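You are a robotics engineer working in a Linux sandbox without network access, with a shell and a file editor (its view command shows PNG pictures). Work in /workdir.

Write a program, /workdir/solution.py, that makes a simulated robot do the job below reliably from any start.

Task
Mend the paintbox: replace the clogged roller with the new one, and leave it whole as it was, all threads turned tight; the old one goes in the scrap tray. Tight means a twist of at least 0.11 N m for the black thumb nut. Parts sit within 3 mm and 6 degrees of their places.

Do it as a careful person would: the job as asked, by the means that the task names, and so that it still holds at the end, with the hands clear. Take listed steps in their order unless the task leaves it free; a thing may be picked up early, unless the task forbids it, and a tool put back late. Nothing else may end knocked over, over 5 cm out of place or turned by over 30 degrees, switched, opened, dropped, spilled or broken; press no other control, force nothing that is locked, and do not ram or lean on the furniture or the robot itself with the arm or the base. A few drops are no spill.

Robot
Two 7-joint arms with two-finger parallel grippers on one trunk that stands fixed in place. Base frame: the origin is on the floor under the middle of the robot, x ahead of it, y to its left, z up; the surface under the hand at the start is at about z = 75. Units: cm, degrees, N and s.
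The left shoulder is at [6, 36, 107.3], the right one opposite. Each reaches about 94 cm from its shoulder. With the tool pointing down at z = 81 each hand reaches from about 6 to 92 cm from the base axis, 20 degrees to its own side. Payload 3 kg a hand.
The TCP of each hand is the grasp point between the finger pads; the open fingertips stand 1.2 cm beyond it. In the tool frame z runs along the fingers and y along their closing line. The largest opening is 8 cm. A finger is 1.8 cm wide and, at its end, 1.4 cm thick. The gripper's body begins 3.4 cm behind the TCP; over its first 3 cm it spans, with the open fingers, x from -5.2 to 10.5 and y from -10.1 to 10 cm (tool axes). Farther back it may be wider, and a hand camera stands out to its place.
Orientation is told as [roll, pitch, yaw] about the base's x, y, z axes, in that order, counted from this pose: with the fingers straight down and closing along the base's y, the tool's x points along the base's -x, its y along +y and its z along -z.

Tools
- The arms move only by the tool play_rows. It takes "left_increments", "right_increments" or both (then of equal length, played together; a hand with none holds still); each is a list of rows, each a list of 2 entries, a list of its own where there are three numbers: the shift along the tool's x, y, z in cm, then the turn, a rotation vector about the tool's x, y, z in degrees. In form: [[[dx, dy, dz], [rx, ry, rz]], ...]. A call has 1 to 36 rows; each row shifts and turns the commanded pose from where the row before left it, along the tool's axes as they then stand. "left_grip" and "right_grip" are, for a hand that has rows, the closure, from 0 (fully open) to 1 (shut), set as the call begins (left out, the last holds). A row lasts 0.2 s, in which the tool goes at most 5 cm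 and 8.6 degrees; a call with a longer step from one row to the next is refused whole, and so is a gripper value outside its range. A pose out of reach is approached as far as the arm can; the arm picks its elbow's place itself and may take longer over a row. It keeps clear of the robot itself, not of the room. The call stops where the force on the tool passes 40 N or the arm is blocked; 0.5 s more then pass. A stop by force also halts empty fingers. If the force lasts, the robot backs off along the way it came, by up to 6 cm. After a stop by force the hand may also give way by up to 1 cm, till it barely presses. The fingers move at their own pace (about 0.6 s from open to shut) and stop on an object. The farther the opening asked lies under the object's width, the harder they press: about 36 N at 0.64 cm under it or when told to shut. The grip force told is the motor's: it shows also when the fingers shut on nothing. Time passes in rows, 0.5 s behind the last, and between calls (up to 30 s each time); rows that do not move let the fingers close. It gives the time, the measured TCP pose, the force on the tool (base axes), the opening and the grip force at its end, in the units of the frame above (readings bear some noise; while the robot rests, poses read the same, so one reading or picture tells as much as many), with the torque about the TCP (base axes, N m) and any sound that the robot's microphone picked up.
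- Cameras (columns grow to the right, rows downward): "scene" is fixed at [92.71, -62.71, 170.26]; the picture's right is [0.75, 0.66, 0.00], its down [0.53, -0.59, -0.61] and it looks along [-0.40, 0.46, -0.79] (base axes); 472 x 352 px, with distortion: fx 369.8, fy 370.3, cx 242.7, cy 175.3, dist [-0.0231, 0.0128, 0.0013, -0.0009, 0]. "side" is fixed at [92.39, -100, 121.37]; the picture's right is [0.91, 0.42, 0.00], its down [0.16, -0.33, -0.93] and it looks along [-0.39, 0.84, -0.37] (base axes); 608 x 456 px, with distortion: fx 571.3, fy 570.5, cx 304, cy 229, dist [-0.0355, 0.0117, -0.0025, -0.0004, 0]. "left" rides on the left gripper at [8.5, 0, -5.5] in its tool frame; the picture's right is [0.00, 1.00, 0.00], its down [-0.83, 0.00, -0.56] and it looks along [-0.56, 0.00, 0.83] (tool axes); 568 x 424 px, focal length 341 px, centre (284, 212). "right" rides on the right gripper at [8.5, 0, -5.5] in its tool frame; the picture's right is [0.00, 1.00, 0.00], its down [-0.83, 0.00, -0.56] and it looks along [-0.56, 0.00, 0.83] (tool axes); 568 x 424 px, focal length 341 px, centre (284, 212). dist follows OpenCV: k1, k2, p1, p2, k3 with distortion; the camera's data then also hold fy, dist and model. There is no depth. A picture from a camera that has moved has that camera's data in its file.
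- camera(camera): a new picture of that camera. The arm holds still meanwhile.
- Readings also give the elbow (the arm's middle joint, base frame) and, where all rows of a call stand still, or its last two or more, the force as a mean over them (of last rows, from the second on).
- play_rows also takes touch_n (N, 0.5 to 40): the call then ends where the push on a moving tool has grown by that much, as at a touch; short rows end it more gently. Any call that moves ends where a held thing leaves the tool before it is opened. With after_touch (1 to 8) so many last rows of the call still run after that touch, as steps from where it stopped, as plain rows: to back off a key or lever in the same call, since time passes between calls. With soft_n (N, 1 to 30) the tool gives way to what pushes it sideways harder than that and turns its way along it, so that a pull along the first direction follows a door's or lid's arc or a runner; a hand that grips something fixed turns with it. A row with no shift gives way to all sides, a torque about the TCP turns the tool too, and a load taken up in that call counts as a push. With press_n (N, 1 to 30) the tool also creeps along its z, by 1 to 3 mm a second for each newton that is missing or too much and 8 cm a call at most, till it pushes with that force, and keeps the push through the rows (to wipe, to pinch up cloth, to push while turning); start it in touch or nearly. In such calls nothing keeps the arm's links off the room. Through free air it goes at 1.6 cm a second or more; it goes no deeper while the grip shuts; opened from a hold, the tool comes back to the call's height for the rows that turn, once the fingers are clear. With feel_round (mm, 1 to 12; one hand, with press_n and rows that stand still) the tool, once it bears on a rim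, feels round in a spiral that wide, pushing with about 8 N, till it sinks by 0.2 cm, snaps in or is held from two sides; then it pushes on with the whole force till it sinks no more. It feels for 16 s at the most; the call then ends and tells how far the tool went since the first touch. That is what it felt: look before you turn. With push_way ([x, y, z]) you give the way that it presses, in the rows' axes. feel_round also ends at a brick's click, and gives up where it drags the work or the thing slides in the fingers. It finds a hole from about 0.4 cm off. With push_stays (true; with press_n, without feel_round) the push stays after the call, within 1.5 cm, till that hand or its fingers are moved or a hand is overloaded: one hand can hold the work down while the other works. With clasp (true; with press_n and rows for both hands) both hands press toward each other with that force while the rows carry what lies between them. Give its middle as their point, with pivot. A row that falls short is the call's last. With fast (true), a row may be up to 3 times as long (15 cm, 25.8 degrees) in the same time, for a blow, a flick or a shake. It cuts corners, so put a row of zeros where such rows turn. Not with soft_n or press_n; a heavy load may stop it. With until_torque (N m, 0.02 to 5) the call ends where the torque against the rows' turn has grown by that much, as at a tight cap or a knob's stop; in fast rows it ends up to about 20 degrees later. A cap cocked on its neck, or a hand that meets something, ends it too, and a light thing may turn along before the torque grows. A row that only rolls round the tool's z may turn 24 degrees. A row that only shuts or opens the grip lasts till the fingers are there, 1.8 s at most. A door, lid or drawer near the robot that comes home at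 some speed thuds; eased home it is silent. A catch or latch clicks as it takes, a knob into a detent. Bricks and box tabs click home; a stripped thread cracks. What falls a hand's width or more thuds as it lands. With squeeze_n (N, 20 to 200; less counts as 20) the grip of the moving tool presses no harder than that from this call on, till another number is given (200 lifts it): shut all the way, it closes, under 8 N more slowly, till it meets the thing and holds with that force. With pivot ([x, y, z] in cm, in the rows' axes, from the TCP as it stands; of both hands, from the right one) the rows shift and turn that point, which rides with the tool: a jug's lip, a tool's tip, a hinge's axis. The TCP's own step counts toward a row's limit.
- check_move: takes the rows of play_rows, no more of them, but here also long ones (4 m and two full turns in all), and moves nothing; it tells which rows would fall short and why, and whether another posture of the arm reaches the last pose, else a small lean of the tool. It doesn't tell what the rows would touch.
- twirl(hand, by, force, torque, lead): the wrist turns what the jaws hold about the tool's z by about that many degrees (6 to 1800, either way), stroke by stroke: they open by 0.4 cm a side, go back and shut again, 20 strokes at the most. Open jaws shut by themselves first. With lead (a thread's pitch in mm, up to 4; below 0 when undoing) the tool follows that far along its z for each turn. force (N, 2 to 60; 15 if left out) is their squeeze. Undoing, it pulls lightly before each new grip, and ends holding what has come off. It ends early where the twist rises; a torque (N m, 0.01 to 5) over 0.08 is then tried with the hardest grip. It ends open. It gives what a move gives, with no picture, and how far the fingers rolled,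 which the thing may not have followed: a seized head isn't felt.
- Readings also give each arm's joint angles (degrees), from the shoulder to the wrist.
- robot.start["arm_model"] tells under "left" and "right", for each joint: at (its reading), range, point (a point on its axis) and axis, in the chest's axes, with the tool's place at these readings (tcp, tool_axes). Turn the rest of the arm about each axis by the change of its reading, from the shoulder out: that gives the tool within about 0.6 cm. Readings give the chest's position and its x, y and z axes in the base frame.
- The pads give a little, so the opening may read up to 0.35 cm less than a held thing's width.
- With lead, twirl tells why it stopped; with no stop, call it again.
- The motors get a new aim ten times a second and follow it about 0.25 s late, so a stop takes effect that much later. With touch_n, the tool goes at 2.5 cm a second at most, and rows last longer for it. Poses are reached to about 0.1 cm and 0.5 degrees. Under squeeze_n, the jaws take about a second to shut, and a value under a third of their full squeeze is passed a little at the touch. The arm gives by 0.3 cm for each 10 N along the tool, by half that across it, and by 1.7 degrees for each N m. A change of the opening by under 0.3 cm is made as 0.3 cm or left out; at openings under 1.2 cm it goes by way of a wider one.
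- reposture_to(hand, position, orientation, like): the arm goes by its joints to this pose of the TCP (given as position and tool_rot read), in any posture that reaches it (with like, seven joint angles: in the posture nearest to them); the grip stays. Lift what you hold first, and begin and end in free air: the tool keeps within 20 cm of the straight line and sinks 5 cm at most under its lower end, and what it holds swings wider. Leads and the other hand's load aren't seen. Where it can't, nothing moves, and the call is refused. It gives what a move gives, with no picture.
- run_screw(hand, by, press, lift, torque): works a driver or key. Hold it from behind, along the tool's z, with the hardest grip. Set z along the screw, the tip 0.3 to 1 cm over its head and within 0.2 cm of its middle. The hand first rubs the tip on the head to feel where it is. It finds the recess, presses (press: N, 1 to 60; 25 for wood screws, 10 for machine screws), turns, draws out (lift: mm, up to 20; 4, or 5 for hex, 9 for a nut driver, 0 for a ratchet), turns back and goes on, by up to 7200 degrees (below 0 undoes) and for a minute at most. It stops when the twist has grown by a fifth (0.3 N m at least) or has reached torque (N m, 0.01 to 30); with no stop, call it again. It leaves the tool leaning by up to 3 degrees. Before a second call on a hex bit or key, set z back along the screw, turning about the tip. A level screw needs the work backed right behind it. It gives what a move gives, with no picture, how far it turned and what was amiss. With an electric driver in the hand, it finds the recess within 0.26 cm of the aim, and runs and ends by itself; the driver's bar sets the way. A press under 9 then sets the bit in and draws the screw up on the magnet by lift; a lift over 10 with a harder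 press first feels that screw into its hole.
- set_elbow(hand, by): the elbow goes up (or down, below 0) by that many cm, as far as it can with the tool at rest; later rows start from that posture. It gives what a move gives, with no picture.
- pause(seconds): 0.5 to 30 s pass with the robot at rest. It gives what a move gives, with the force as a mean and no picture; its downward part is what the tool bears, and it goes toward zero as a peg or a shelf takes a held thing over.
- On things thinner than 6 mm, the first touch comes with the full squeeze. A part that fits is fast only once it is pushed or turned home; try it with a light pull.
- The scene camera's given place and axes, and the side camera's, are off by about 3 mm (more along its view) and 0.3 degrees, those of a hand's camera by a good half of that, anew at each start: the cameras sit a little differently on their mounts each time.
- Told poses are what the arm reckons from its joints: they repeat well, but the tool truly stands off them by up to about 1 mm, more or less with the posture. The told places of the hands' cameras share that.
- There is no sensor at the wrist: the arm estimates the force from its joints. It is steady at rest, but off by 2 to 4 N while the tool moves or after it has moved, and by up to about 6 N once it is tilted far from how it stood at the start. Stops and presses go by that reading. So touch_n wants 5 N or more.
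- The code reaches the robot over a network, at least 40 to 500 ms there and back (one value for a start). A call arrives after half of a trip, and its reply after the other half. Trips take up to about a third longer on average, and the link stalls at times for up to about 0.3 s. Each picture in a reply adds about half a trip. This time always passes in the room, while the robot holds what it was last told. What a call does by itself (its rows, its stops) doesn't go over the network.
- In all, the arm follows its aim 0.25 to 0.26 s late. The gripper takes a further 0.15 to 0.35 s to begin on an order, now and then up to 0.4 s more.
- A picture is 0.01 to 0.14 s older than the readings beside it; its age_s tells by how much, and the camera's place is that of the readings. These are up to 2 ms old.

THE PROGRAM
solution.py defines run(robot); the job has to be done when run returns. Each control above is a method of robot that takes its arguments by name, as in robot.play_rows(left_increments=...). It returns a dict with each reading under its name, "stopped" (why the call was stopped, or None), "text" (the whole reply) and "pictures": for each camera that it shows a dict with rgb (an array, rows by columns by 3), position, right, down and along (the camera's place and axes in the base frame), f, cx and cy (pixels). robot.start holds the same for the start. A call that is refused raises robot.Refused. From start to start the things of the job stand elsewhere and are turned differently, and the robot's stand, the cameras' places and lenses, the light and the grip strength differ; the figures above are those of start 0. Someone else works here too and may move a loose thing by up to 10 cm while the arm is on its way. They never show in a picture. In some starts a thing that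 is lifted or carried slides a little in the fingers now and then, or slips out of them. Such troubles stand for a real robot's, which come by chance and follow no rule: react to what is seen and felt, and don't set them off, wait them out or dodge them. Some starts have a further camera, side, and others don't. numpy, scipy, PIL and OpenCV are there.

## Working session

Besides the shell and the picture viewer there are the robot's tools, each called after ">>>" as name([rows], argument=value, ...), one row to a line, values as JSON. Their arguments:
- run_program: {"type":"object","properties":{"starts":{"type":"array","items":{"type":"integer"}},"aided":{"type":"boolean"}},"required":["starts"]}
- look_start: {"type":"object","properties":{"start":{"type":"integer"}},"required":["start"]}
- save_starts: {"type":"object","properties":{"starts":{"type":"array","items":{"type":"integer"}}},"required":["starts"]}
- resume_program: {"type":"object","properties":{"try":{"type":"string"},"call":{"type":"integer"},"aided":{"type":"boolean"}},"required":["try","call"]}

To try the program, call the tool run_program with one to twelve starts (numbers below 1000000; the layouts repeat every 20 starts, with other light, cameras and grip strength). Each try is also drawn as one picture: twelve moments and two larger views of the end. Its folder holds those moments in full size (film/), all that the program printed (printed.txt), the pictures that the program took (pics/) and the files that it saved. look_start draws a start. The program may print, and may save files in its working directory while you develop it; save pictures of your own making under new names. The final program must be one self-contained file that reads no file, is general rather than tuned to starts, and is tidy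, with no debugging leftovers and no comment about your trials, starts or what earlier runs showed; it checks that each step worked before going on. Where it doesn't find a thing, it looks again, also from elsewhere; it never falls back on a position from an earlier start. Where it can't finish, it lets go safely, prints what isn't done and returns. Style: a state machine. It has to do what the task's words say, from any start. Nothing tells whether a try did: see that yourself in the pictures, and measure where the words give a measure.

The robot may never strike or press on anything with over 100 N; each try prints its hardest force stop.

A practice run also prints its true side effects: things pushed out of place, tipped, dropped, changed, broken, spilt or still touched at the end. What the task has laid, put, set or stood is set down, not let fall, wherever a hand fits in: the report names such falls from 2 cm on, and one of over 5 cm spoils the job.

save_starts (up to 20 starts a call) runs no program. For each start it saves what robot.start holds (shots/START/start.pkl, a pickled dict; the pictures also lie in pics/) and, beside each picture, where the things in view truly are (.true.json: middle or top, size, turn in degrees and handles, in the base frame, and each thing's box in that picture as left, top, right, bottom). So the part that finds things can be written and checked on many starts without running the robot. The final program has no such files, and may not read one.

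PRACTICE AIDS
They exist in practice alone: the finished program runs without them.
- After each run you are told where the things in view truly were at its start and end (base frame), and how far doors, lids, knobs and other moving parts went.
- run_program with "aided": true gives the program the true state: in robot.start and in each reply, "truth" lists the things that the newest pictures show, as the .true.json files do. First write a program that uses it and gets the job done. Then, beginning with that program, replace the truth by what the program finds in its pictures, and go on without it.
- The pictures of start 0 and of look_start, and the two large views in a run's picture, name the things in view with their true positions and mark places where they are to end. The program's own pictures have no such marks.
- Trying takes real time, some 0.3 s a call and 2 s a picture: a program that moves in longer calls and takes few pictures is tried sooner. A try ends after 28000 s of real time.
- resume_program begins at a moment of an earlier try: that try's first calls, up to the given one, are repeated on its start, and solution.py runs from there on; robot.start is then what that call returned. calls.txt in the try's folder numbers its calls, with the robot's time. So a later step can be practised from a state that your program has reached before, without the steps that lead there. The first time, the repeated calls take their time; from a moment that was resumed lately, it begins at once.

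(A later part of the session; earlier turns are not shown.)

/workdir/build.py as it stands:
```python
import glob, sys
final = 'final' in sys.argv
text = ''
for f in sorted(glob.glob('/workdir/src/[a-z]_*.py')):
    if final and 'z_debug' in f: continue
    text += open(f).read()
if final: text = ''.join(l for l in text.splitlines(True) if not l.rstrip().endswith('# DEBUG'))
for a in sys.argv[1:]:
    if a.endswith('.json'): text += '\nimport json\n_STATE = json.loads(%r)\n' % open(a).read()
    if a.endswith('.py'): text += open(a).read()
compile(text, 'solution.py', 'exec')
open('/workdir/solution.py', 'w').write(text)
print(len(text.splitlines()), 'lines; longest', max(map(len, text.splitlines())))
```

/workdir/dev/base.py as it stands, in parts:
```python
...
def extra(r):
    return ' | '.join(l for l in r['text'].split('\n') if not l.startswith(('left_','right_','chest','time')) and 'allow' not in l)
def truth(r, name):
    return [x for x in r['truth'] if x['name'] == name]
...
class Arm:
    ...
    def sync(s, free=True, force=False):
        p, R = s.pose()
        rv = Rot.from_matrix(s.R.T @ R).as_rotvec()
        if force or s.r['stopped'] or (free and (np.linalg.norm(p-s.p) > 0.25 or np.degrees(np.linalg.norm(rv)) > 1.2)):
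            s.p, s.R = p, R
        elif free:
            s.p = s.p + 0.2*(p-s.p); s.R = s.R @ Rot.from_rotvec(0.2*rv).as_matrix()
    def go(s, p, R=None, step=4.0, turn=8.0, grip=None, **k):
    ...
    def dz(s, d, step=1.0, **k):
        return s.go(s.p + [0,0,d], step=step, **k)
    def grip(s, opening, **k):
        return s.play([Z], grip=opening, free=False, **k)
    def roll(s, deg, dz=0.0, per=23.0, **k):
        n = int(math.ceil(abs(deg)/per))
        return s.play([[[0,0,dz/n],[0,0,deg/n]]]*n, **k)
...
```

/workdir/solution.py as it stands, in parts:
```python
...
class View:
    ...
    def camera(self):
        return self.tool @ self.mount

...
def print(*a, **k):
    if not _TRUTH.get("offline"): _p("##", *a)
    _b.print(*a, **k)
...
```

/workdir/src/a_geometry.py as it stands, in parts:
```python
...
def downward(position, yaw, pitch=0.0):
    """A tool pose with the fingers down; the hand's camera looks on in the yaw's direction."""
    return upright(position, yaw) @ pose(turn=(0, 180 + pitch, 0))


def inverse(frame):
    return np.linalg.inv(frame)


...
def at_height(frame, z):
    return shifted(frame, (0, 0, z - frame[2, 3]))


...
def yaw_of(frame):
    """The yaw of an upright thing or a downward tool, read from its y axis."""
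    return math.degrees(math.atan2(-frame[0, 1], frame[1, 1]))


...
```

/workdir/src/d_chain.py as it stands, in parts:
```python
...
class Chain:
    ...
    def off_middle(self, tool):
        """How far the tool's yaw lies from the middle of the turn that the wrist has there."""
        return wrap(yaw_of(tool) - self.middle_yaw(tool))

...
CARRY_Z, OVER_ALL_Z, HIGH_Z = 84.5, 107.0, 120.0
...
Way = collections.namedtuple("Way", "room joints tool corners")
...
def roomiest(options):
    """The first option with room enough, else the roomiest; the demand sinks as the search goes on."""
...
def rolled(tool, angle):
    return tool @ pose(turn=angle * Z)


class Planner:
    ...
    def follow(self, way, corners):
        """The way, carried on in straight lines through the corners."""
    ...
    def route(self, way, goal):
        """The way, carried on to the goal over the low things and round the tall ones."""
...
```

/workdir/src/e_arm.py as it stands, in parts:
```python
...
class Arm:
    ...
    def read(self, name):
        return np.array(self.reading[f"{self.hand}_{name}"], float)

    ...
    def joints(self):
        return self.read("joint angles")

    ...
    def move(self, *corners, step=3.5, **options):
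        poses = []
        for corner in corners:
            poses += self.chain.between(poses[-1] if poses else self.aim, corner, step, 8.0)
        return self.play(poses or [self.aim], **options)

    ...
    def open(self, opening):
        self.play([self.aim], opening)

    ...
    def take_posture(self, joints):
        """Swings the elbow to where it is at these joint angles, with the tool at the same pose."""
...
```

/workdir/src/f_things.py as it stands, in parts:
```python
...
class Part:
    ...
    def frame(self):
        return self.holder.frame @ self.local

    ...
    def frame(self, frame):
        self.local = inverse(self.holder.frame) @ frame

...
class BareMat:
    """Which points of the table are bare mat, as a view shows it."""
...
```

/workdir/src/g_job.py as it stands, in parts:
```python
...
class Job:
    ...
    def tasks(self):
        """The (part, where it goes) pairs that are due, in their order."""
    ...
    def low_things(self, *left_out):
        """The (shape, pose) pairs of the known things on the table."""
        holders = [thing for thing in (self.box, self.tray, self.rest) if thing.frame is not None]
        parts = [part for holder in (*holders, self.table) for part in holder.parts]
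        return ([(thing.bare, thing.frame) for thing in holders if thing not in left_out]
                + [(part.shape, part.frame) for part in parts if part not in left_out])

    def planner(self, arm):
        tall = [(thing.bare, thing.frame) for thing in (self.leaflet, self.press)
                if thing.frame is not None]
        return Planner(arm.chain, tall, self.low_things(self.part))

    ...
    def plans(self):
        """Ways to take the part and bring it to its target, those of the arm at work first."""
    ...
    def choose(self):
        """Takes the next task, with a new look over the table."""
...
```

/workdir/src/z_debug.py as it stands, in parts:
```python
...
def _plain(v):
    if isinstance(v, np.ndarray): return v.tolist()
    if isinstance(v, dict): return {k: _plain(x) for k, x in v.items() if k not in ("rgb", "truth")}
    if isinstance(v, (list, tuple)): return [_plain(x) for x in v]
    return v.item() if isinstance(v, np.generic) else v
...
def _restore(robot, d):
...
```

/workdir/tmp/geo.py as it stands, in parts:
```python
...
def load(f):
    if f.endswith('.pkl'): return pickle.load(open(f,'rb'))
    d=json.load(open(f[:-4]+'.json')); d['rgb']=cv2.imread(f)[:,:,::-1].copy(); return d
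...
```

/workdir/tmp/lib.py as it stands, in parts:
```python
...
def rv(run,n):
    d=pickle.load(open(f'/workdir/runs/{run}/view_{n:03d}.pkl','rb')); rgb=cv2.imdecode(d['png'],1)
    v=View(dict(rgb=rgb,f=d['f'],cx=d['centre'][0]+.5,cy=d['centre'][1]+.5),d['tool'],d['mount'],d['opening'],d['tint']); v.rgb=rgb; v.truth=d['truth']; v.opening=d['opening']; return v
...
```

```bash
cd /workdir; sed -n 20,50p dev/e9.py; grep -l "until" runs/*/printed.txt; grep -h -A3 -B12 "^until" runs/0*/printed.txt | cut -c1-200 | tail -60; grep -n "" runs/018_start42/calls.txt | awk 'NR>1' | grep -E " 85[0-9]\.| 84[0-9]\." | cut -c1-160; ls runs/018_start42 | grep state | tail -12
```

```text
    print('still', still(8), tr())
    A.grip(2.75); print('open', still(8), tr())
    for sq in (30, 200):
        A.grip(0, squeeze_n=sq)
        for i in range(3): print(sq, steps(4), tr())
        print('still', still(8), tr())
        for i in range(3):
            A.r = robot.pause(seconds=2); print('pause', T(), end=' ')
        print(extra(A.r))
        A.grip(2.75); print('open', still(8), tr())
    for sq, per in ((30, 23), (30, 5), (200, 23), (200, 5)):
        A.grip(0, squeeze_n=200); A.roll(-60, free=False); print('undone', tr())
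        A.grip(2.75); A.roll(-30, free=False); A.grip(0, squeeze_n=sq)
        A.roll(90, per=per, free=False); print('stroke', sq, per, T(), tr(), still(6))
        print('  steps', steps(6), tr())
        A.grip(2.75); print('  open', still(6), tr()); A.roll(-12, free=False)
    for i in range(4):
        A.grip(0, squeeze_n=200); A.roll(60, per=2, free=False, until_torque=0.15); print('until', T(), extra(A.r)[:60], tr())
        A.grip(2.75); A.roll(-20, free=False)
runs/005_start0/printed.txt
runs/015_start28/printed.txt
 t 7.8 [45.15, -1.07, 80.96] [-0.3, 0.1, 44.3] F [-2.6, -0.3, 1.7] T [0.15, -0.22, -0.1] op 2.76 0.0 stop None J [21.7, 24.7, 18.2, 131.3, -17.8, 26.2, 10.1]
undo 10.1 [45.17, -1.09, 80.98] [-0.3, 0.1, 49.5] T 0.0 op 2.11 17.9 right joints allow a turn about the tool's z of: [170.0, -240.0]
undo 10.9 [45.17, -1.09, 80.98] [-0.2, 0.1, 54.3] T 0.18 op 2.11 17.4 right joints allow a turn about the tool's z of: [170.0, -240.0]
undo 11.9 [45.17, -1.09, 80.98] [-0.2, 0.1, 59.4] T -0.04 op 2.11 17.0 right joints allow a turn about the tool's z of: [180.0, -230.0]
undo 12.7 [45.16, -1.09, 80.99] [-0.2, 0.1, 64.4] T -0.06 op 2.11 17.2 right joints allow a turn about the tool's z of: [180.0, -230.0]
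undo 13.6 [45.16, -1.08, 80.99] [-0.2, 0.1, 69.3] T -0.01 op 2.11 17.8 right joints allow a turn about the tool's z of: [190.0, -220.0]
undo 14.5 [45.16, -1.08, 80.99] [-0.2, 0.1, 74.4] T -0.22 op 2.11 17.1 right joints allow a turn about the tool's z of: [190.0, -220.0]
undo 15.4 [45.15, -1.08, 80.99] [-0.2, 0.1, 79.3] T -0.08 op 2.11 18.1 right joints allow a turn about the tool's z of: [200.0, -210.0]
undo 16.3 [45.15, -1.08, 80.99] [-0.2, 0.1, 84.5] T -0.18 op 2.11 17.4 right joints allow a turn about the tool's z of: [200.0, -210.0]
undo 17.7 [45.09, -1.12, 81.03] [-0.1, 0.2, 164.7] T -0.18 op 2.11 17.4 right joints allow a turn about the tool's z of: [280.0, -130.0]
   TRUTH [('paintbox', [48.9, 2.5, 77.8], 44.0, 0), ('black thu', [45.2, -1.1, 80.2], 165.0, 0), ('black thu', [52.6, 6.1, 80.2], 44.0, 0)]
until .08 19.4 [45.09, -1.12, 81.03] [-0.1, 0.1, 157.2] T 0.05 op 2.11 17.6 right joints allow a turn about the tool's z of: [270.0, -140.0] | stopped in row 4 (right hand): the torque grew by the amo
until .08 22.1 [45.11, -1.1, 81.02] [-0.1, 0.1, 127.0] T -0.15 op 2.11 17.5 right joints allow a turn about the tool's z of: [240.0, -170.0]
until .08 24.8 [45.13, -1.09, 81.01] [0.0, 0.1, 97.0] T -0.15 op 2.11 18.2 right joints allow a turn about the tool's z of: [210.0, -200.0]
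until .08 26.2 [45.13, -1.09, 81.01] [0.0, 0.1, 89.1] T -0.24 op 2.11 18.2 right joints allow a turn about the tool's z of: [210.0, -200.0] | stopped in row 4 (right hand): the torque grew by the amou
   TRUTH [('paintbox', [48.9, 2.5, 77.8], 44.0, 0), ('black thu', [45.2, -1.1, 80.2], 89.0, 0), ('black thu', [52.6, 6.1, 80.2], 44.0, 0)]
undo 28.4 [45.09, -1.14, 81.06] [0.1, -0.2, -150.6] T 0.06 op 2.11 18.0 right joints allow a turn about the tool's z of: [330.0, -80.0]
   TRUTH [('paintbox', [48.9, 2.5, 77.8], 44.0, 0), ('black thu', [45.2, -1.1, 80.2], -151.0, 0), ('black thu', [52.6, 6.1, 80.2], 44.0, 0)]
--
undone nut -159.0 box 108.0 camyaw -109.80 G29
stroke 30 5 0.01 nut 180.0 box 108.0 camyaw -170.00 G29 [-0.08, -0.11, -0.13, -0.14, -0.16, -0.2] mean -0.14
  steps [0.05, 0.07, 0.12, 0.14, 0.14, -0.03] mean 0.08 nut 180.0 box 108.0 camyaw 177.95 G29
  open [-0.11, -0.12, -0.13, -0.13, -0.13, -0.13] mean -0.12 nut 180.0 box 108.0 camyaw 177.91 G0
undone nut -123.0 box 108.0 camyaw -110.19 G30
stroke 200 23 -0.01 nut 178.0 box 108.0 camyaw -170.12 G29 [-0.09, -0.08, -0.08, -0.11, -0.08, -0.04] mean -0.08
  steps [0.08, 0.12, 0.12, 0.16, 0.17, 0.01] mean 0.11 nut 178.0 box 108.0 camyaw 178.01 G29
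  open [-0.12, -0.13, -0.13, -0.13, -0.14, -0.14] mean -0.13 nut 178.0 box 108.0 camyaw 177.95 G0
undone nut -159.0 box 108.0 camyaw -110.08 G29
stroke 200 5 0.14 nut -180.0 box 108.0 camyaw -169.86 G29 [0.09, 0.04, 0.05, 0.0, -0.01, -0.03] mean 0.02
  steps [0.16, 0.25, 0.23, 0.12, 0.11, 0.12] mean 0.17 nut 180.0 box 108.0 camyaw 177.95 G29
  open [0.12, 0.13, 0.11, 0.13, 0.12, 0.12] mean 0.12 nut 180.0 box 108.0 camyaw 177.99 G0
until 0.04 stopped in row 2 (right hand): the torque grew by the amount nut 180.0 box 108.0 camyaw -170.55 G30
until -0.2 stopped in row 2 (right hand): the torque grew by the amount nut 180.0 box 108.0 camyaw -151.63 G30
until -0.08 stopped in row 2 (right hand): the torque grew by the amount nut 180.0 box 108.0 camyaw -131.59 G29
until -0.13 stopped in row 2 (right hand): the torque grew by the amount nut -179.0 box 108.0 camyaw -112.51 G29
451:451 842.5 s play_rows
452:452 843.5 s play_rows
453:453 843.8 s camera
454:454 846.0 s play_rows
455:455 849.2 s play_rows
456:456 850.6 s play_rows
457:457 853.9 s play_rows
458:458 854.9 s play_rows
459:459 855.2 s camera
460:460 857.4 s play_rows
461:461 858.6 s play_rows
462:462 859.6 s play_rows
state_0605_lift.json
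state_0610_carry.json
state_0635_choose.json
state_0663_lift.json
state_0667_carry.json
state_0689_choose.json
state_0723_lift.json
state_0728_carry.json
state_0933_choose.json
state_0975_lift.json
state_0980_carry.json
state_1259_choose.json
```

```bash
cd /workdir; for s in 42 46; do grep -m2 -e UNSCREW -e BEGIN runs/018_start$s/log.txt; ls runs/018_start$s | grep state | head -2; done; grep -E " (7[5-9]|8[0-9])\.[0-9] s" runs/018_start42/calls.txt | tr '\n' ';'; echo; grep -E " (7[5-9]|8[0-9])\.[0-9] s" runs/018_start46/calls.txt | tr '\n' ';'; cat dev/base.py | head -70
```

```text
98 BEGIN_TURNING second nut left
100 UNSCREW second nut left
state_0037_choose.json
state_0225_lift.json
83 BEGIN_TURNING second nut left
85 UNSCREW second nut left
state_0030_choose.json
state_0195_lift.json
26 75.1 s play_rows;27 75.3 s camera;28 78.2 s play_rows;29 82.6 s play_rows;30 85.5 s play_rows;31 86.5 s play_rows;32 86.8 s camera;
33 78.2 s play_rows;34 79.6 s play_rows;35 80.4 s play_rows;36 80.5 s camera;37 81.9 s play_rows;38 83.3 s play_rows;39 85.1 s play_rows;40 85.8 s play_rows;41 85.9 s camera;42 87.7 s play_rows;43 88.7 s play_rows;import math, pickle, json
import numpy as np
import cv2
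from scipy.spatial.transform import Rotation as Rot

R0 = np.diag([-1.0, 1.0, -1.0])
def rot_of(rpy):
    return Rot.from_euler('xyz', rpy, degrees=True).as_matrix() @ R0
def down(yaw, pitch=0.0, roll=0.0):
    return Rot.from_euler('xyz', [roll, pitch, yaw], degrees=True).as_matrix() @ R0
def uv(a):
    return np.array([math.cos(math.radians(a)), math.sin(math.radians(a)), 0])
def extra(r):
    return ' | '.join(l for l in r['text'].split('\n') if not l.startswith(('left_','right_','chest','time')) and 'allow' not in l)
def truth(r, name):
    return [x for x in r['truth'] if x['name'] == name]
Z = [[0,0,0],[0,0,0]]
class Arm:
    def __init__(s, robot, h):
        s.robot = robot; s.h = h; s.r = robot.start; s.p, s.R = s.pose()
    def pose(s):
        return np.array(s.r[s.h+'_position'], float), rot_of(s.r[s.h+'_tool_rot'])
    def st(s, tag=''):
        r = s.r; h = s.h
        print(tag, r['time'], r[h+'_position'], 'e', (s.pose()[0]-s.p).round(2), r[h+'_tool_rot'], 'F', r[h+'_force'], 'T', r[h+'_ft_torque'][2], 'op', r[h+'_opening'], r[h+'_grasp_force'], 'J7', r[h+'_joint angles'][6], extra(r))
    def play(s, rows, grip=None, free=True, **k):
        if grip is not None: k[s.h+'_grip'] = float(np.clip(1-grip/8.0, 0, 1))
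        q = []; err = np.zeros(6); unit = np.array([.01]*3+[.1]*3)
        for r in rows:
            w = np.r_[r[0], r[1]] + err
            v = np.round(w/unit)*unit; err = w - v
            q.append([[round(float(x),2) for x in v[:3]], [round(float(x),1) for x in v[3:]]])
            s.p = s.p + s.R @ v[:3]; s.R = s.R @ Rot.from_rotvec(v[3:], degrees=True).as_matrix()
        k[s.h+'_increments'] = q
        s.r = s.robot.play_rows(**k)
        s.sync(free, 'press_n' in k)
        return s.r
    def sync(s, free=True, force=False):
        p, R = s.pose()
        rv = Rot.from_matrix(s.R.T @ R).as_rotvec()
        if force or s.r['stopped'] or (free and (np.linalg.norm(p-s.p) > 0.25 or np.degrees(np.linalg.norm(rv)) > 1.2)):
            s.p, s.R = p, R
        elif free:
            s.p = s.p + 0.2*(p-s.p); s.R = s.R @ Rot.from_rotvec(0.2*rv).as_matrix()
    def go(s, p, R=None, step=4.0, turn=8.0, grip=None, **k):
        if R is None: R = s.R
        rv = Rot.from_matrix(s.R.T @ R).as_rotvec(); d = np.array(p, float) - s.p
        n = max(1, int(math.ceil(max(np.linalg.norm(d)/step, np.degrees(np.linalg.norm(rv))/turn))))
        rows = []; Rc = s.R
        for i in range(n):
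            rows.append([Rc.T @ d / n, np.degrees(rv/n)])
            Rc = Rc @ Rot.from_rotvec(rv/n).as_matrix()
        for i in range(0, n, 36):
            s.play(rows[i:i+36], grip, **k)
        return s.r
    def dz(s, d, step=1.0, **k):
        return s.go(s.p + [0,0,d], step=step, **k)
    def grip(s, opening, **k):
        return s.play([Z], grip=opening, free=False, **k)
    def roll(s, deg, dz=0.0, per=23.0, **k):
        n = int(math.ceil(abs(deg)/per))
        return s.play([[[0,0,dz/n],[0,0,deg/n]]]*n, **k)
    def pic(s, name=None, names=(), cam=None):
        cam = cam or s.h
        r = s.robot.camera(camera=cam); p = r['pictures'][cam]; s.last = r
        if name:
            d = dict(p); d['truth'] = r.get('truth'); d['read'] = {k: v for k, v in s.r.items() if k not in ('pictures','truth')}; d['hand'] = s.h
            pickle.dump(d, open(name+'.pkl','wb'))
        if names: print('   TRUTH', [(t['name'][:9], t.get('centre'), t['yaw'], t.get('tilt')) for t in r['truth'] if t['name'] in names])
        return p
```

```bash
cd /workdir; cp solution.py tmp/sol_018.py; (cat dev/base.py; cat <<'EOF'

def run(robot):
    A = Arm(robot, 'left')
    def tr():
        r = robot.camera(camera='left')
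        n = min(truth(r, 'black thumb nut'), key=lambda t: np.linalg.norm(np.array(t['centre'][:2]) - A.p[:2]))
        b = truth(r, 'paintbox')[0]
        return 'nut-box %.0f box %.0f G%.0f' % (n['yaw'] - b['yaw'], b['yaw'], A.r['left_grasp_force'])
    def stroke(sq, deg, per=23, **k):
        A.grip(0, squeeze_n=sq); A.roll(deg, per=per, free=False, **k); s = tr(); A.grip(2.75); A.roll(-deg, free=False); return s
    print('initial', tr(), min(truth(robot.camera(camera='left'), 'black thumb nut'), key=lambda t: np.linalg.norm(np.array(t['centre'][:2]) - A.p[:2])))
    print('undo 20N 4deg', stroke(20, -4))
    print('undo 20N 4deg', stroke(20, -4))
    print('undo 20N 60deg', stroke(20, -60))
    for sq, deg in ((20, 90), (20, 46), (24, 46), (28, 46), (28, 46), (32, 46), (36, 46), (36, 46), (200, 46), (200, 46)):
        print('tighten', sq, deg, stroke(sq, deg))
    print('undo 20N 10deg', stroke(20, -10))
    print('undo 28N 10deg', stroke(28, -10))
    print('undo hard', stroke(200, -60))
    for tq in (0.05, 0.08, 0.11, 0.15, 0.2, 0.3):
        A.r = robot.twirl(hand='left', by=120, force=15, torque=tq, lead=1.0); A.sync(force=True)
        print('twirl', tq, extra(A.r), A.r['left_tool_rot'], tr())
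EOF
) > solution.py
```

```text
(no output)
```

>>> resume_program(try="018_start46", call=38, aided=true)

```text
start 46: the program ran to its end; ended at 255 s after 94 calls; force stops 0; side effects: paint cover is still touched; picture: runs/019_start46/film.png
truly, at the start (base frame, cm): paintbox middle [50.4, 5.0, 77.8], turned 61.0 degrees; new roller middle [64.1, 1.2, 77.7], turned 65.0 degrees; roller cover middle [50.4, 5.0, 80.0], turned 61.0 degrees; black thumb nut middle [47.8, 0.5, 80.2], turned 61.0 degrees; black thumb nut middle [52.9, 9.6, 80.2], turned 61.0 degrees; clogged roller middle [50.4, 5.0, 78.4], turned 61.0 degrees; scrap tin top [49.0, 33.2, 75.4], turned -64.0 degrees; rivet press lever middle [82.8, 43.4, 103.9], turned to -0.0 degrees (shut 0.0, open 55.0); rivet press ram middle [79.0, 40.0, 89.5], slid to -0.0 (shut 0.0, open 2.6); roller rest middle [64.1, 1.2, 76.4], turned 65.0 degrees; brown whisker middle [68.8, 30.5, 75.6], turned -62.0 degrees; crooked brown whisker middle [70.9, 30.9, 75.6], turned 144.0 degrees; brown nose middle [70.1, 28.1, 75.5], turned 96.0 degrees; brown whisker middle [69.4, 25.5, 75.6], turned 74.0 degrees; brown cat holder middle [69.3, 28.0, 75.3], turned 96.0 degrees; scrap tray middle [49.0, 33.2, 76.4], turned -64.0 degrees
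truly, at the end (base frame, cm): paintbox middle [50.4, 5.0, 77.8], turned 61.0 degrees; new roller middle [64.1, 1.2, 77.7], turned 65.0 degrees; roller cover middle [50.4, 5.0, 80.0], turned 61.0 degrees; black thumb nut middle [47.8, 0.5, 80.2], turned 61.0 degrees; black thumb nut middle [52.9, 9.5, 80.2], turned 53.0 degrees; clogged roller middle [50.4, 5.0, 78.4], turned 61.0 degrees; scrap tin top [49.0, 33.2, 75.4], turned -64.0 degrees; roller rest middle [64.1, 1.2, 76.4], turned 65.0 degrees; brown whisker middle [69.4, 25.5, 75.6], turned 74.0 degrees; scrap tray middle [49.0, 33.2, 76.4], turned -64.0 degrees; brown whisker middle [71.3, 25.7, 75.6], turned -62.0 degrees; brown cat holder middle [69.3, 28.0, 75.3], turned 96.0 degrees; brown whisker middle [68.8, 30.5, 75.6], turned -62.0 degrees; pattern sheet middle [78.8, 14.6, 75.0], its own corners [[85.2, 14.9, 75.2], [80.6, 20.7, 75.0], [72.3, 14.2, 75.0], [76.9, 8.4, 75.0]], 100% lying open; memo pad middle [78.8, 15.7, 75.4], turned 136.0 degrees; leather patch middle [78.7, -0.3, 75.6], turned 105.0 degrees
truly, parts that move: rivet press lever turns from 0 (shut) to 55 (open) degrees: -0 at the start, -0 to -0 on the way, -0 at the end; rivet press ram slides from 0 (shut) to 26 (open) mm: -0 at the start, -0 to -0 on the way, -0 at the end
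initial nut-box 0 box 61 G0 {'name': 'black thumb nut', 'centre': [52.9, 9.6, 80.2], 'size': [2.2, 2.2, 1.4], 'yaw': 61.0, 'tilt': 0, 'foot_top_z': [79.5, 80.9]}
undo 20N 4deg nut-box 3 box 61 G20
undo 20N 4deg nut-box 7 box 61 G20
undo 20N 60deg nut-box 67 box 61 G20
tighten 20 90 nut-box -9 box 61 G21
tighten 20 46 nut-box -9 box 61 G18
tighten 24 46 nut-box -11 box 61 G22
tighten 28 46 nut-box -11 box 61 G26
tighten 28 46 nut-box -11 box 61 G26
tighten 32 46 nut-box -13 box 61 G30
tighten 36 46 nut-box -15 box 61 G34
tighten 36 46 nut-box -15 box 61 G34
tighten 200 46 nut-box -17 box 61 G41
tighten 200 46 nut-box -17 box 61 G42
undo 20N 10deg nut-box -17 box 61 G21
undo 28N 10deg nut-box -17 box 61 G25
undo hard nut-box 39 box 61 G42
twirl 0.05 fingers rolled: 22.0 | strokes: 2 | stopped: the twist at the wrist rose to the torque asked for [0.1, 0.2, -93.1] nut-box 3 box 61 G0
twirl 0.08 fingers rolled: 2.0 | strokes: 2 | stopped: the twist at the wrist rose to the torque asked for [0.0, 0.2, -97.6] nut-box -6 box 61 G0
twirl 0.11 fingers rolled: 2.0 | strokes: 2 | stopped: the twist at the wrist rose to the torque asked for [0.0, 0.2, -100.8] nut-box -7 box 61 G0
twirl 0.15 fingers rolled: 1.0 | strokes: 2 | stopped: the twist at the wrist rose to the torque asked for [-0.1, 0.3, -101.5] nut-box -7 box 61 G0
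twirl 0.2 fingers rolled: 68.0 | strokes: 2 | stopped: the twist at the wrist rose to the torque asked for [-0.1, 0.3, -174.1] nut-box -7 box 61 G0
twirl 0.3 fingers rolled: 120.0 | strokes: 2 [-0.1, 0.4, 126.1] nut-box -8 box 61 G0
```

```bash
cd /workdir; (cat dev/base.py; cat <<'EOF'

def run(robot):
    A = Arm(robot, 'left')
    def trial(sq, tq, per=3):
        y0 = A.r['left_tool_rot'][2]
        if sq: A.grip(0, squeeze_n=sq)
        A.roll(12 * 1, per=per, free=False, until_torque=tq)
        d = (y0 - A.r['left_tool_rot'][2] + 180) % 360 - 180; hit = bool(A.r['stopped'])
        A.grip(2.75); A.roll(-d - 6, free=False); A.roll(6, free=False)
        return ('%.0f' % d) if hit else '-'
    A.grip(0, squeeze_n=36); A.roll(40, free=False); A.grip(2.75); A.roll(-46, free=False); A.roll(6, free=False)
    for sq, tqs in ((0, (0.08, 0.12, 0.16)), (20, (0.12, 0.16, 0.22, 0.3, 0.4)), (28, (0.16, 0.22, 0.3, 0.4, 0.5)), (36, (0.16, 0.22, 0.3, 0.4, 0.5, 0.65))):
        for tq in tqs:
            print(sq, tq, [trial(sq, tq) for _ in range(5)])
    print(extra(A.r))
EOF
) > solution.py
```

```text
(no output)
```

>>> resume_program(try="018_start46", call=38)

```text
start 46: the program ran to its end; ended at 595 s after 465 calls; force stops 0; side effects: none; picture: runs/020_start46/film.png
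truly, at the start (base frame, cm): paintbox middle [50.4, 5.0, 77.8], turned 61.0 degrees; new roller middle [64.1, 1.2, 77.7], turned 65.0 degrees; roller cover middle [50.4, 5.0, 80.0], turned 61.0 degrees; black thumb nut middle [47.8, 0.5, 80.2], turned 61.0 degrees; black thumb nut middle [52.9, 9.6, 80.2], turned 61.0 degrees; clogged roller middle [50.4, 5.0, 78.4], turned 61.0 degrees; scrap tin top [49.0, 33.2, 75.4], turned -64.0 degrees; rivet press lever middle [82.8, 43.4, 103.9], turned to -0.0 degrees (shut 0.0, open 55.0); rivet press ram middle [79.0, 40.0, 89.5], slid to -0.0 (shut 0.0, open 2.6); roller rest middle [64.1, 1.2, 76.4], turned 65.0 degrees; brown whisker middle [68.8, 30.5, 75.6], turned -62.0 degrees; crooked brown whisker middle [70.9, 30.9, 75.6], turned 144.0 degrees; brown nose middle [70.1, 28.1, 75.5], turned 96.0 degrees; brown whisker middle [69.4, 25.5, 75.6], turned 74.0 degrees; brown cat holder middle [69.3, 28.0, 75.3], turned 96.0 degrees; scrap tray middle [49.0, 33.2, 76.4], turned -64.0 degrees
truly, at the end (base frame, cm): paintbox middle [50.2, 5.0, 77.8], turned 61.0 degrees; new roller middle [64.1, 1.2, 77.7], turned 65.0 degrees; roller cover middle [50.2, 5.0, 80.0], turned 61.0 degrees; black thumb nut middle [47.7, 0.4, 80.2], turned 61.0 degrees; black thumb nut middle [52.7, 9.5, 80.2], turned 43.0 degrees; clogged roller middle [50.2, 4.9, 78.4], turned 61.0 degrees; scrap tin top [49.0, 33.2, 75.4], turned -64.0 degrees; roller rest middle [64.1, 1.2, 76.4], turned 65.0 degrees; brown whisker middle [69.4, 25.5, 75.6], turned 74.0 degrees; scrap tray middle [49.0, 33.2, 76.4], turned -64.0 degrees; brown whisker middle [71.3, 25.7, 75.6], turned -62.0 degrees; brown cat holder middle [69.3, 28.0, 75.3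], turned 96.0 degrees; brown whisker middle [68.8, 30.5, 75.6], turned -62.0 degrees; pattern sheet middle [78.8, 14.6, 75.0], its own corners [[85.2, 14.9, 75.2], [80.6, 20.7, 75.0], [72.3, 14.2, 75.0], [76.9, 8.4, 75.0]], 100% lying open; memo pad middle [78.8, 15.7, 75.4], turned 136.0 degrees; leather patch middle [78.7, -0.3, 75.6], turned 105.0 degrees
truly, parts that move: rivet press lever turns from 0 (shut) to 55 (open) degrees: -0 at the start, -0 to -0 on the way, -0 at the end; rivet press ram slides from 0 (shut) to 26 (open) mm: -0 at the start, -0 to -0 on the way, -0 at the end
0 0.08 ['-', '-', '6', '3', '2']
0 0.12 ['4', '7', '-', '3', '3']
0 0.16 ['5', '10', '-', '4', '10']
20 0.12 ['5', '4', '5', '1', '3']
20 0.16 ['4', '-', '1', '-', '10']
20 0.22 ['6', '4', '-', '12', '3']
20 0.3 ['-', '-', '-', '-', '-']
20 0.4 ['-', '-', '-', '-', '-']
28 0.16 ['1', '2', '3', '1', '-']
28 0.22 ['-', '1', '6', '-', '8']
28 0.3 ['-', '-', '-', '2', '-']
28 0.4 ['-', '-', '-', '-', '2']
28 0.5 ['-', '-', '-', '-', '-']
36 0.16 ['1', '6', '1', '1', '1']
36 0.22 ['4', '2', '2', '3', '5']
36 0.3 ['4', '-', '-', '4', '-']
36 0.4 ['-', '12', '3', '2', '9']
36 0.5 ['-', '-', '-', '-', '-']
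36 0.65 ['-', '-', '-', '-', '11']
```

```bash
cd /workdir; (cat dev/base.py; cat <<'EOF'

def run(robot):
    A = Arm(robot, 'left')
    z0 = A.p[2]
    for sq in (0, 20, 28, 36, 20, 28, 36):
        A.go([*A.p[:2], z0 + 0.5], free=False)
        if sq: A.grip(0, squeeze_n=sq)
        g = A.r['left_grasp_force']; out = []
        for k in range(8):
            A.dz(-0.12, free=False); out.append((round(A.r['left_position'][2] - z0, 2), A.r['left_force'][2]))
            if A.r['left_position'][2] < z0 - 0.1 or A.r['stopped']: break
        A.r = robot.pause(seconds=2)
        print(sq, 'G', g, out, 'after 2 s', round(A.r['left_position'][2] - z0, 2), A.r['left_force'][2])
        A.go([*A.p[:2], A.r['left_position'][2]], free=False); A.grip(2.75)
    A.go([*A.p[:2], z0], free=False)
    def twist(n, sign):
        v = []
        for _ in range(n): A.roll(2.5 * sign, free=False); v.append(A.r['left_ft_torque'][2])
        return v
    res = {}
    for rep in range(3):
        for sq in (0, 20, 28, 36, 200):
            if sq: A.grip(0, squeeze_n=sq)
            A.roll(20, free=False); res.setdefault(sq, []).extend(twist(16, 1)); A.grip(2.75); A.roll(-60, free=False)
    for sq, v in res.items(): print(sq, 'mean %.3f sd %.3f n %d' % (np.mean(v), np.std(v), len(v)), np.round(np.mean(np.reshape(v, (3, -1)), 1), 2))
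EOF
) > solution.py
```

```text
(no output)
```

>>> resume_program(try="018_start46", call=38)

```text
start 46: the program ran to its end; ended at 424 s after 386 calls; force stops 0; side effects: none; picture: runs/021_start46/film.png
truly, at the start (base frame, cm): paintbox middle [50.4, 5.0, 77.8], turned 61.0 degrees; new roller middle [64.1, 1.2, 77.7], turned 65.0 degrees; roller cover middle [50.4, 5.0, 80.0], turned 61.0 degrees; black thumb nut middle [47.8, 0.5, 80.2], turned 61.0 degrees; black thumb nut middle [52.9, 9.6, 80.2], turned 61.0 degrees; clogged roller middle [50.4, 5.0, 78.4], turned 61.0 degrees; scrap tin top [49.0, 33.2, 75.4], turned -64.0 degrees; rivet press lever middle [82.8, 43.4, 103.9], turned to -0.0 degrees (shut 0.0, open 55.0); rivet press ram middle [79.0, 40.0, 89.5], slid to -0.0 (shut 0.0, open 2.6); roller rest middle [64.1, 1.2, 76.4], turned 65.0 degrees; brown whisker middle [68.8, 30.5, 75.6], turned -62.0 degrees; crooked brown whisker middle [70.9, 30.9, 75.6], turned 144.0 degrees; brown nose middle [70.1, 28.1, 75.5], turned 96.0 degrees; brown whisker middle [69.4, 25.5, 75.6], turned 74.0 degrees; brown cat holder middle [69.3, 28.0, 75.3], turned 96.0 degrees; scrap tray middle [49.0, 33.2, 76.4], turned -64.0 degrees
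truly, at the end (base frame, cm): paintbox middle [50.4, 5.0, 77.8], turned 60.0 degrees; new roller middle [64.1, 1.2, 77.7], turned 65.0 degrees; roller cover middle [50.4, 5.0, 80.0], turned 60.0 degrees; black thumb nut middle [47.8, 0.5, 80.2], turned 60.0 degrees; black thumb nut middle [53.0, 9.5, 80.2], turned 39.0 degrees; clogged roller middle [50.4, 5.0, 78.4], turned 60.0 degrees; scrap tin top [49.0, 33.2, 75.4], turned -64.0 degrees; roller rest middle [64.1, 1.2, 76.4], turned 65.0 degrees; brown whisker middle [69.4, 25.5, 75.6], turned 74.0 degrees; scrap tray middle [49.0, 33.2, 76.4], turned -64.0 degrees; brown whisker middle [71.3, 25.7, 75.6], turned -62.0 degrees; brown cat holder middle [69.3, 28.0, 75.3], turned 96.0 degrees; brown whisker middle [68.8, 30.5, 75.6], turned -62.0 degrees; pattern sheet middle [78.8, 14.6, 75.0], its own corners [[85.2, 14.9, 75.2], [80.6, 20.7, 75.0], [72.3, 14.2, 75.0], [76.9, 8.4, 75.0]], 100% lying open; memo pad middle [78.8, 15.7, 75.4], turned 136.0 degrees; leather patch middle [78.7, -0.3, 75.6], turned 105.0 degrees
truly, parts that move: rivet press lever turns from 0 (shut) to 55 (open) degrees: -0 at the start, -0 to -0 on the way, -0 at the end; rivet press ram slides from 0 (shut) to 26 (open) mm: -0 at the start, -0 to -0 on the way, -0 at the end
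0 G 0.1 [(np.float64(0.42), 1.9), (np.float64(0.33), 0.7), (np.float64(0.18), 0.9), (np.float64(0.05), 1.1), (np.float64(-0.04), 2.1), (np.float64(-0.17), 1.1)] after 2 s -0.16 1.1
20 G 20.0 [(np.float64(0.47), 1.5), (np.float64(0.47), 4.4), (np.float64(0.47), 6.6), (np.float64(0.47), 8.9), (np.float64(0.47), 11.4), (np.float64(0.38), 12.8), (np.float64(0.32), 14.7), (np.float64(0.2), 14.7)] after 2 s 0.18 14.5
28 G 24.6 [(np.float64(0.52), 2.3), (np.float64(0.52), 4.7), (np.float64(0.52), 7.0), (np.float64(0.52), 10.9), (np.float64(0.51), 13.5), (np.float64(0.51), 16.0), (np.float64(0.51), 18.2), (np.float64(0.5), 20.7)] after 2 s 0.5 20.4
36 G 32.6 [(np.float64(0.51), 1.7), (np.float64(0.51), 4.8), (np.float64(0.51), 7.1), (np.float64(0.51), 11.2), (np.float64(0.51), 13.7), (np.float64(0.51), 16.2), (np.float64(0.51), 18.7), (np.float64(0.5), 20.7)] after 2 s 0.5 20.3
20 G 20.2 [(np.float64(0.51), 3.4), (np.float64(0.51), 5.8), (np.float64(0.51), 8.2), (np.float64(0.51), 13.2), (np.float64(0.5), 15.2), (np.float64(0.5), 17.4), (np.float64(0.5), 19.9), (np.float64(0.5), 22.1)] after 2 s 0.5 21.9
28 G 23.9 [(np.float64(0.51), 1.8), (np.float64(0.51), 4.2), (np.float64(0.51), 6.7), (np.float64(0.51), 9.0), (np.float64(0.5), 13.5), (np.float64(0.5), 15.9), (np.float64(0.5), 18.3), (np.float64(0.51), 20.9)] after 2 s 0.51 20.5
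36 G 32.5 [(np.float64(0.51), 3.7), (np.float64(0.51), 6.3), (np.float64(0.51), 7.7), (np.float64(0.5), 11.4), (np.float64(0.5), 15.4), (np.float64(0.5), 17.1), (np.float64(0.5), 20.3), (np.float64(0.5), 22.0)] after 2 s 0.5 22.1
0 mean 0.055 sd 0.097 n 48 [0.   0.09 0.07]
20 mean 0.149 sd 0.090 n 48 [0.15 0.12 0.18]
28 mean 0.212 sd 0.098 n 48 [0.19 0.21 0.23]
36 mean 0.255 sd 0.130 n 48 [0.32 0.2  0.24]
200 mean 0.285 sd 0.137 n 48 [0.28 0.3  0.27]
```

```bash
cd /workdir; sed -n 72,100p runs/018_start40/log.txt | cut -c1-180; python3 - <<'EOF'
exec(open('tmp/lib.py').read())
d=json.load(open(sorted(glob.glob('runs/018_start40/state_02*choose.json'))[0]))
class R: start=d['start']
J=_restore(R,d); J.mat=BareMat(rv('018_start40',25),J.low_things()); J.part,J.target=J.tasks()[0]; a=J.arm
print(a.chain.limits.tolist())
p=roomiest(J.plans()); print(p.room,p.joints.round(),p.stance.stroke)
tool=J.box.frame@p.stance.local@inverse(p.grip); print(yaw_of(tool),a.chain.off_middle(tool))
pl=J.planner(a); w=pl.route(Way(99,p.joints,a.overview,[]),tool); print(w.joints.round(),w.room)
for s in (1,-1):
    w=pl.follow(w,[rolled(tool,s*p.stance.stroke/2)]); print(w.joints.round(),w.room)
for n in (26,27,28,29,30,31): print(n,yaw_of(rv('018_start40',n).tool))
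EOF
```

```text
213 RELEASE second nut left
    v24 sight second nut [35.02, -7.5, 75.7] yaw -90.0 s0.88 c0.72 v1.00 m0.75  T[35.1, -7.5, 75.7] 10.0/0
217 CHOOSE second nut left
222 PLAN first nut left
    plan left room 3.1 joints [145.0, -22.0, -101.0, 93.0, -8.0, 97.0, 46.0] stroke 180 cpu 36
    posture left [145.0, -22.0, -101.0, 93.0, -8.0, 97.0, 46.0] -> [145.0, -24.0, -100.0, 93.0, -10.0, 97.0, 47.0] None
228 APPROACH first nut left
    v26 sight paintbox [48.8, 2.52, 75.02] yaw 44.7 s0.89 c0.88 v0.65 m0.84  T[48.9, 2.6, 77.8] 45.0/0
    v27 sight paintbox [48.8, 2.55, 75.04] yaw 44.5 s0.90 c0.78 v0.81 m0.79  T[48.9, 2.6, 77.8] 45.0/0
    v27 gauge [48.813, 2.541, 74.981] yaw 44.68 tilt [0.09, -0.07] moved [0.018, -0.004, -0.054] sup [0.84, 0.89] T[48.9, 2.6, 77.8] 45.0/0
    at part err [-0.04, -0.0, -0.07] [0.0, -0.1, -0.1] F [0.0, 0.6, 0.3] open 2.74
242 BEGIN_TURNING first nut left
243 UNSCREW first nut left
    box moved [-0.03, -0.02, 0.0] -0.1 s0.84 tool-stud [-0.04, 0.01, 0.7]
    v28 height first nut [45.09, -1.14, 80.18] yaw -15.4 s0.80 c0.90 v0.96 m0.76  T[45.2, -1.1, 80.2] 45.0/0
    turned 0 height -0.007
    box moved [-0.02, 0.01, 0.0] -0.2 s0.85 tool-stud [0.03, -0.02, 0.74]
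    v29 height first nut [45.06, -1.12, 80.19] yaw -15.5 s0.81 c0.93 v0.98 m0.78  T[45.2, -1.1, 80.2] 69.0/0
    turned 25 height 0.004
    !! 253.8 left hand out of reach, approached as far as the arm can: row 7 (row 7: joint 1, 7 at its end (1 is at the shoulder); short by 0.1 cm and 15.0 degrees)
    box moved [-0.16, -0.11, 0.0] -0.2 s0.77 tool-stud [0.26, 0.19, 0.82]
    v30 height first nut [44.89, -1.22, 80.08] yaw -15.7 s0.72 c0.99 v1.00 m0.72  T[45.2, -1.0, 80.2] -152.0/0
    turned 205 height -0.100
    box moved [-0.04, 0.04, 0.0] -0.1 s0.86 tool-stud [0.05, -0.02, 0.77]
    v31 height first nut [44.83, -1.17, 80.27] yaw -15.8 s0.85 c0.90 v0.99 m0.81  T[45.0, -1.1, 80.3] 29.0/0
    turned 385 height 0.092
    box moved [0.0, 0.0, -0.0] -0.0 s0.88 tool-stud [0.01, -0.05, 0.79]
    v32 height first nut [44.84, -1.17, 80.32] yaw -15.8 s0.84 c0.93 v0.99 m0.81  T[45.0, -1.1, 80.3] -151.0/0
    turned 565 height 0.133
[[-164.0, 164.0], [-99.0, 99.0], [-164.0, 164.0], [6.0, 174.0], [-164.0, 164.0], [-33.0, 179.0], [-209.0, 119.0]]
3.112439865272685 [ 145.  -22. -101.   93.   -8.   97.   46.] 180
-15.420254021116733 73.08811491575227
[ 89.  35. -43. 126.  43.  35.  -1.] 4.3636248404877165
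[ 73.  28. -27. 128.  27.  29. -81.] 4.3636248404877165
[101.  44. -56. 124.  58.  43.  80.] 4.3636248404877165
26 -15.430395406324795
27 -15.390557149893379
28 -105.14190207015018
29 -105.05840111311706
30 -142.9335265180725
31 -143.09656422327294
```

```bash
cd /workdir; cat > tmp/x1.py <<'EOF'

def run(robot):
    import pickle
    arms = [Arm(robot, "left"), Arm(robot, "right")]
    for arm in arms: arm.move(at_height(arm.aim, HIGH_Z), arm.parked)
    rec = []
    for arm in arms:
        for joints in arm.postures:
            arm.move(arm.overview); arm.take_posture(joints); seq = [(arm.joints, arm.aim)]
            z = 92 if arm.hand == "left" else 108
            for x, y, yaw in ((45, -1, -15), (45, -1, -90), (45, -1, 30), (36, 12, 0), (55, 12, 60), (42, -8, 0)):
                arm.move(downward((x, y * arm.side, z), yaw * arm.side)); seq.append((arm.joints, arm.aim))
            arm.move(arm.overview); seq.append((arm.joints, arm.aim))
            rec.append((arm.hand, seq))
        arm.move(arm.parked)
    pickle.dump((rec, _plain({k: v for k, v in robot.start.items() if k != "text"})), open("rec.pkl", "wb"))
EOF
python3 build.py tmp/x1.py
```

```text
1813 lines; longest 241
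```

>>> run_program(starts=[40], aided=true)

```text
start 40: the program ran to its end; ended at 166 s after 65 calls; force stops 0; side effects: none; picture: runs/022_start40/film.png
truly, at the start (base frame, cm): paintbox middle [48.9, 2.5, 77.8], turned 44.0 degrees; new roller middle [56.2, -17.4, 77.7], turned 81.0 degrees; roller cover middle [48.9, 2.5, 80.0], turned 44.0 degrees; black thumb nut middle [45.2, -1.1, 80.2], turned 44.0 degrees; black thumb nut middle [52.6, 6.2, 80.2], turned 44.0 degrees; clogged roller middle [48.9, 2.5, 78.4], turned 44.0 degrees; scrap tin top [39.8, 23.2, 75.4], turned -59.0 degrees; rivet press ram middle [69.0, 30.0, 89.5], slid to -0.0 (shut 0.0, open 2.6); rivet press lever middle [72.8, 33.4, 103.9], turned to -0.0 degrees (shut 0.0, open 55.0); brown whisker middle [58.8, 20.4, 75.6], turned -62.0 degrees; crooked brown whisker middle [60.9, 20.9, 75.6], turned 144.0 degrees; brown nose middle [60.1, 18.1, 75.5], turned 96.0 degrees; brown cat holder middle [59.4, 18.0, 75.3], turned 96.0 degrees; brown whisker middle [59.4, 15.5, 75.6], turned 74.0 degrees; brown whisker middle [61.3, 15.7, 75.6], turned -62.0 degrees; roller rest middle [56.2, -17.4, 76.4], turned 81.0 degrees
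truly, at the end (base frame, cm): paintbox middle [48.9, 2.5, 77.8], turned 44.0 degrees; new roller middle [56.2, -17.4, 77.7], turned 81.0 degrees; roller cover middle [48.9, 2.5, 80.0], turned 44.0 degrees; black thumb nut middle [45.2, -1.1, 80.2], turned 44.0 degrees; black thumb nut middle [52.6, 6.2, 80.2], turned 44.0 degrees; clogged roller middle [48.9, 2.5, 78.4], turned 44.0 degrees; scrap tin top [39.8, 23.2, 75.4], turned -59.0 degrees; leaflet middle [42.7, -44.7, 88.3], turned -88.0 degrees; hot stamp lever middle [71.9, 57.6, 105.0], turned to -0.0 degrees (shut 0.0, open 55.0); rivet press lever middle [72.8, 33.4, 103.9], turned to -0.0 degrees (shut 0.0, open 55.0)
truly, parts that move: rivet press ram slides from 0 (shut) to 26 (open) mm: -0 at the start, -0 to -0 on the way, -0 at the end; rivet press lever turns from 0 (shut) to 55 (open) degrees: -0 at the start, -0 to -0 on the way, -0 at the end; hot stamp lever turns from 0 (shut) to 55 (open) degrees: -0 at the start, -0 to -0 on the way, -0 at the end
```

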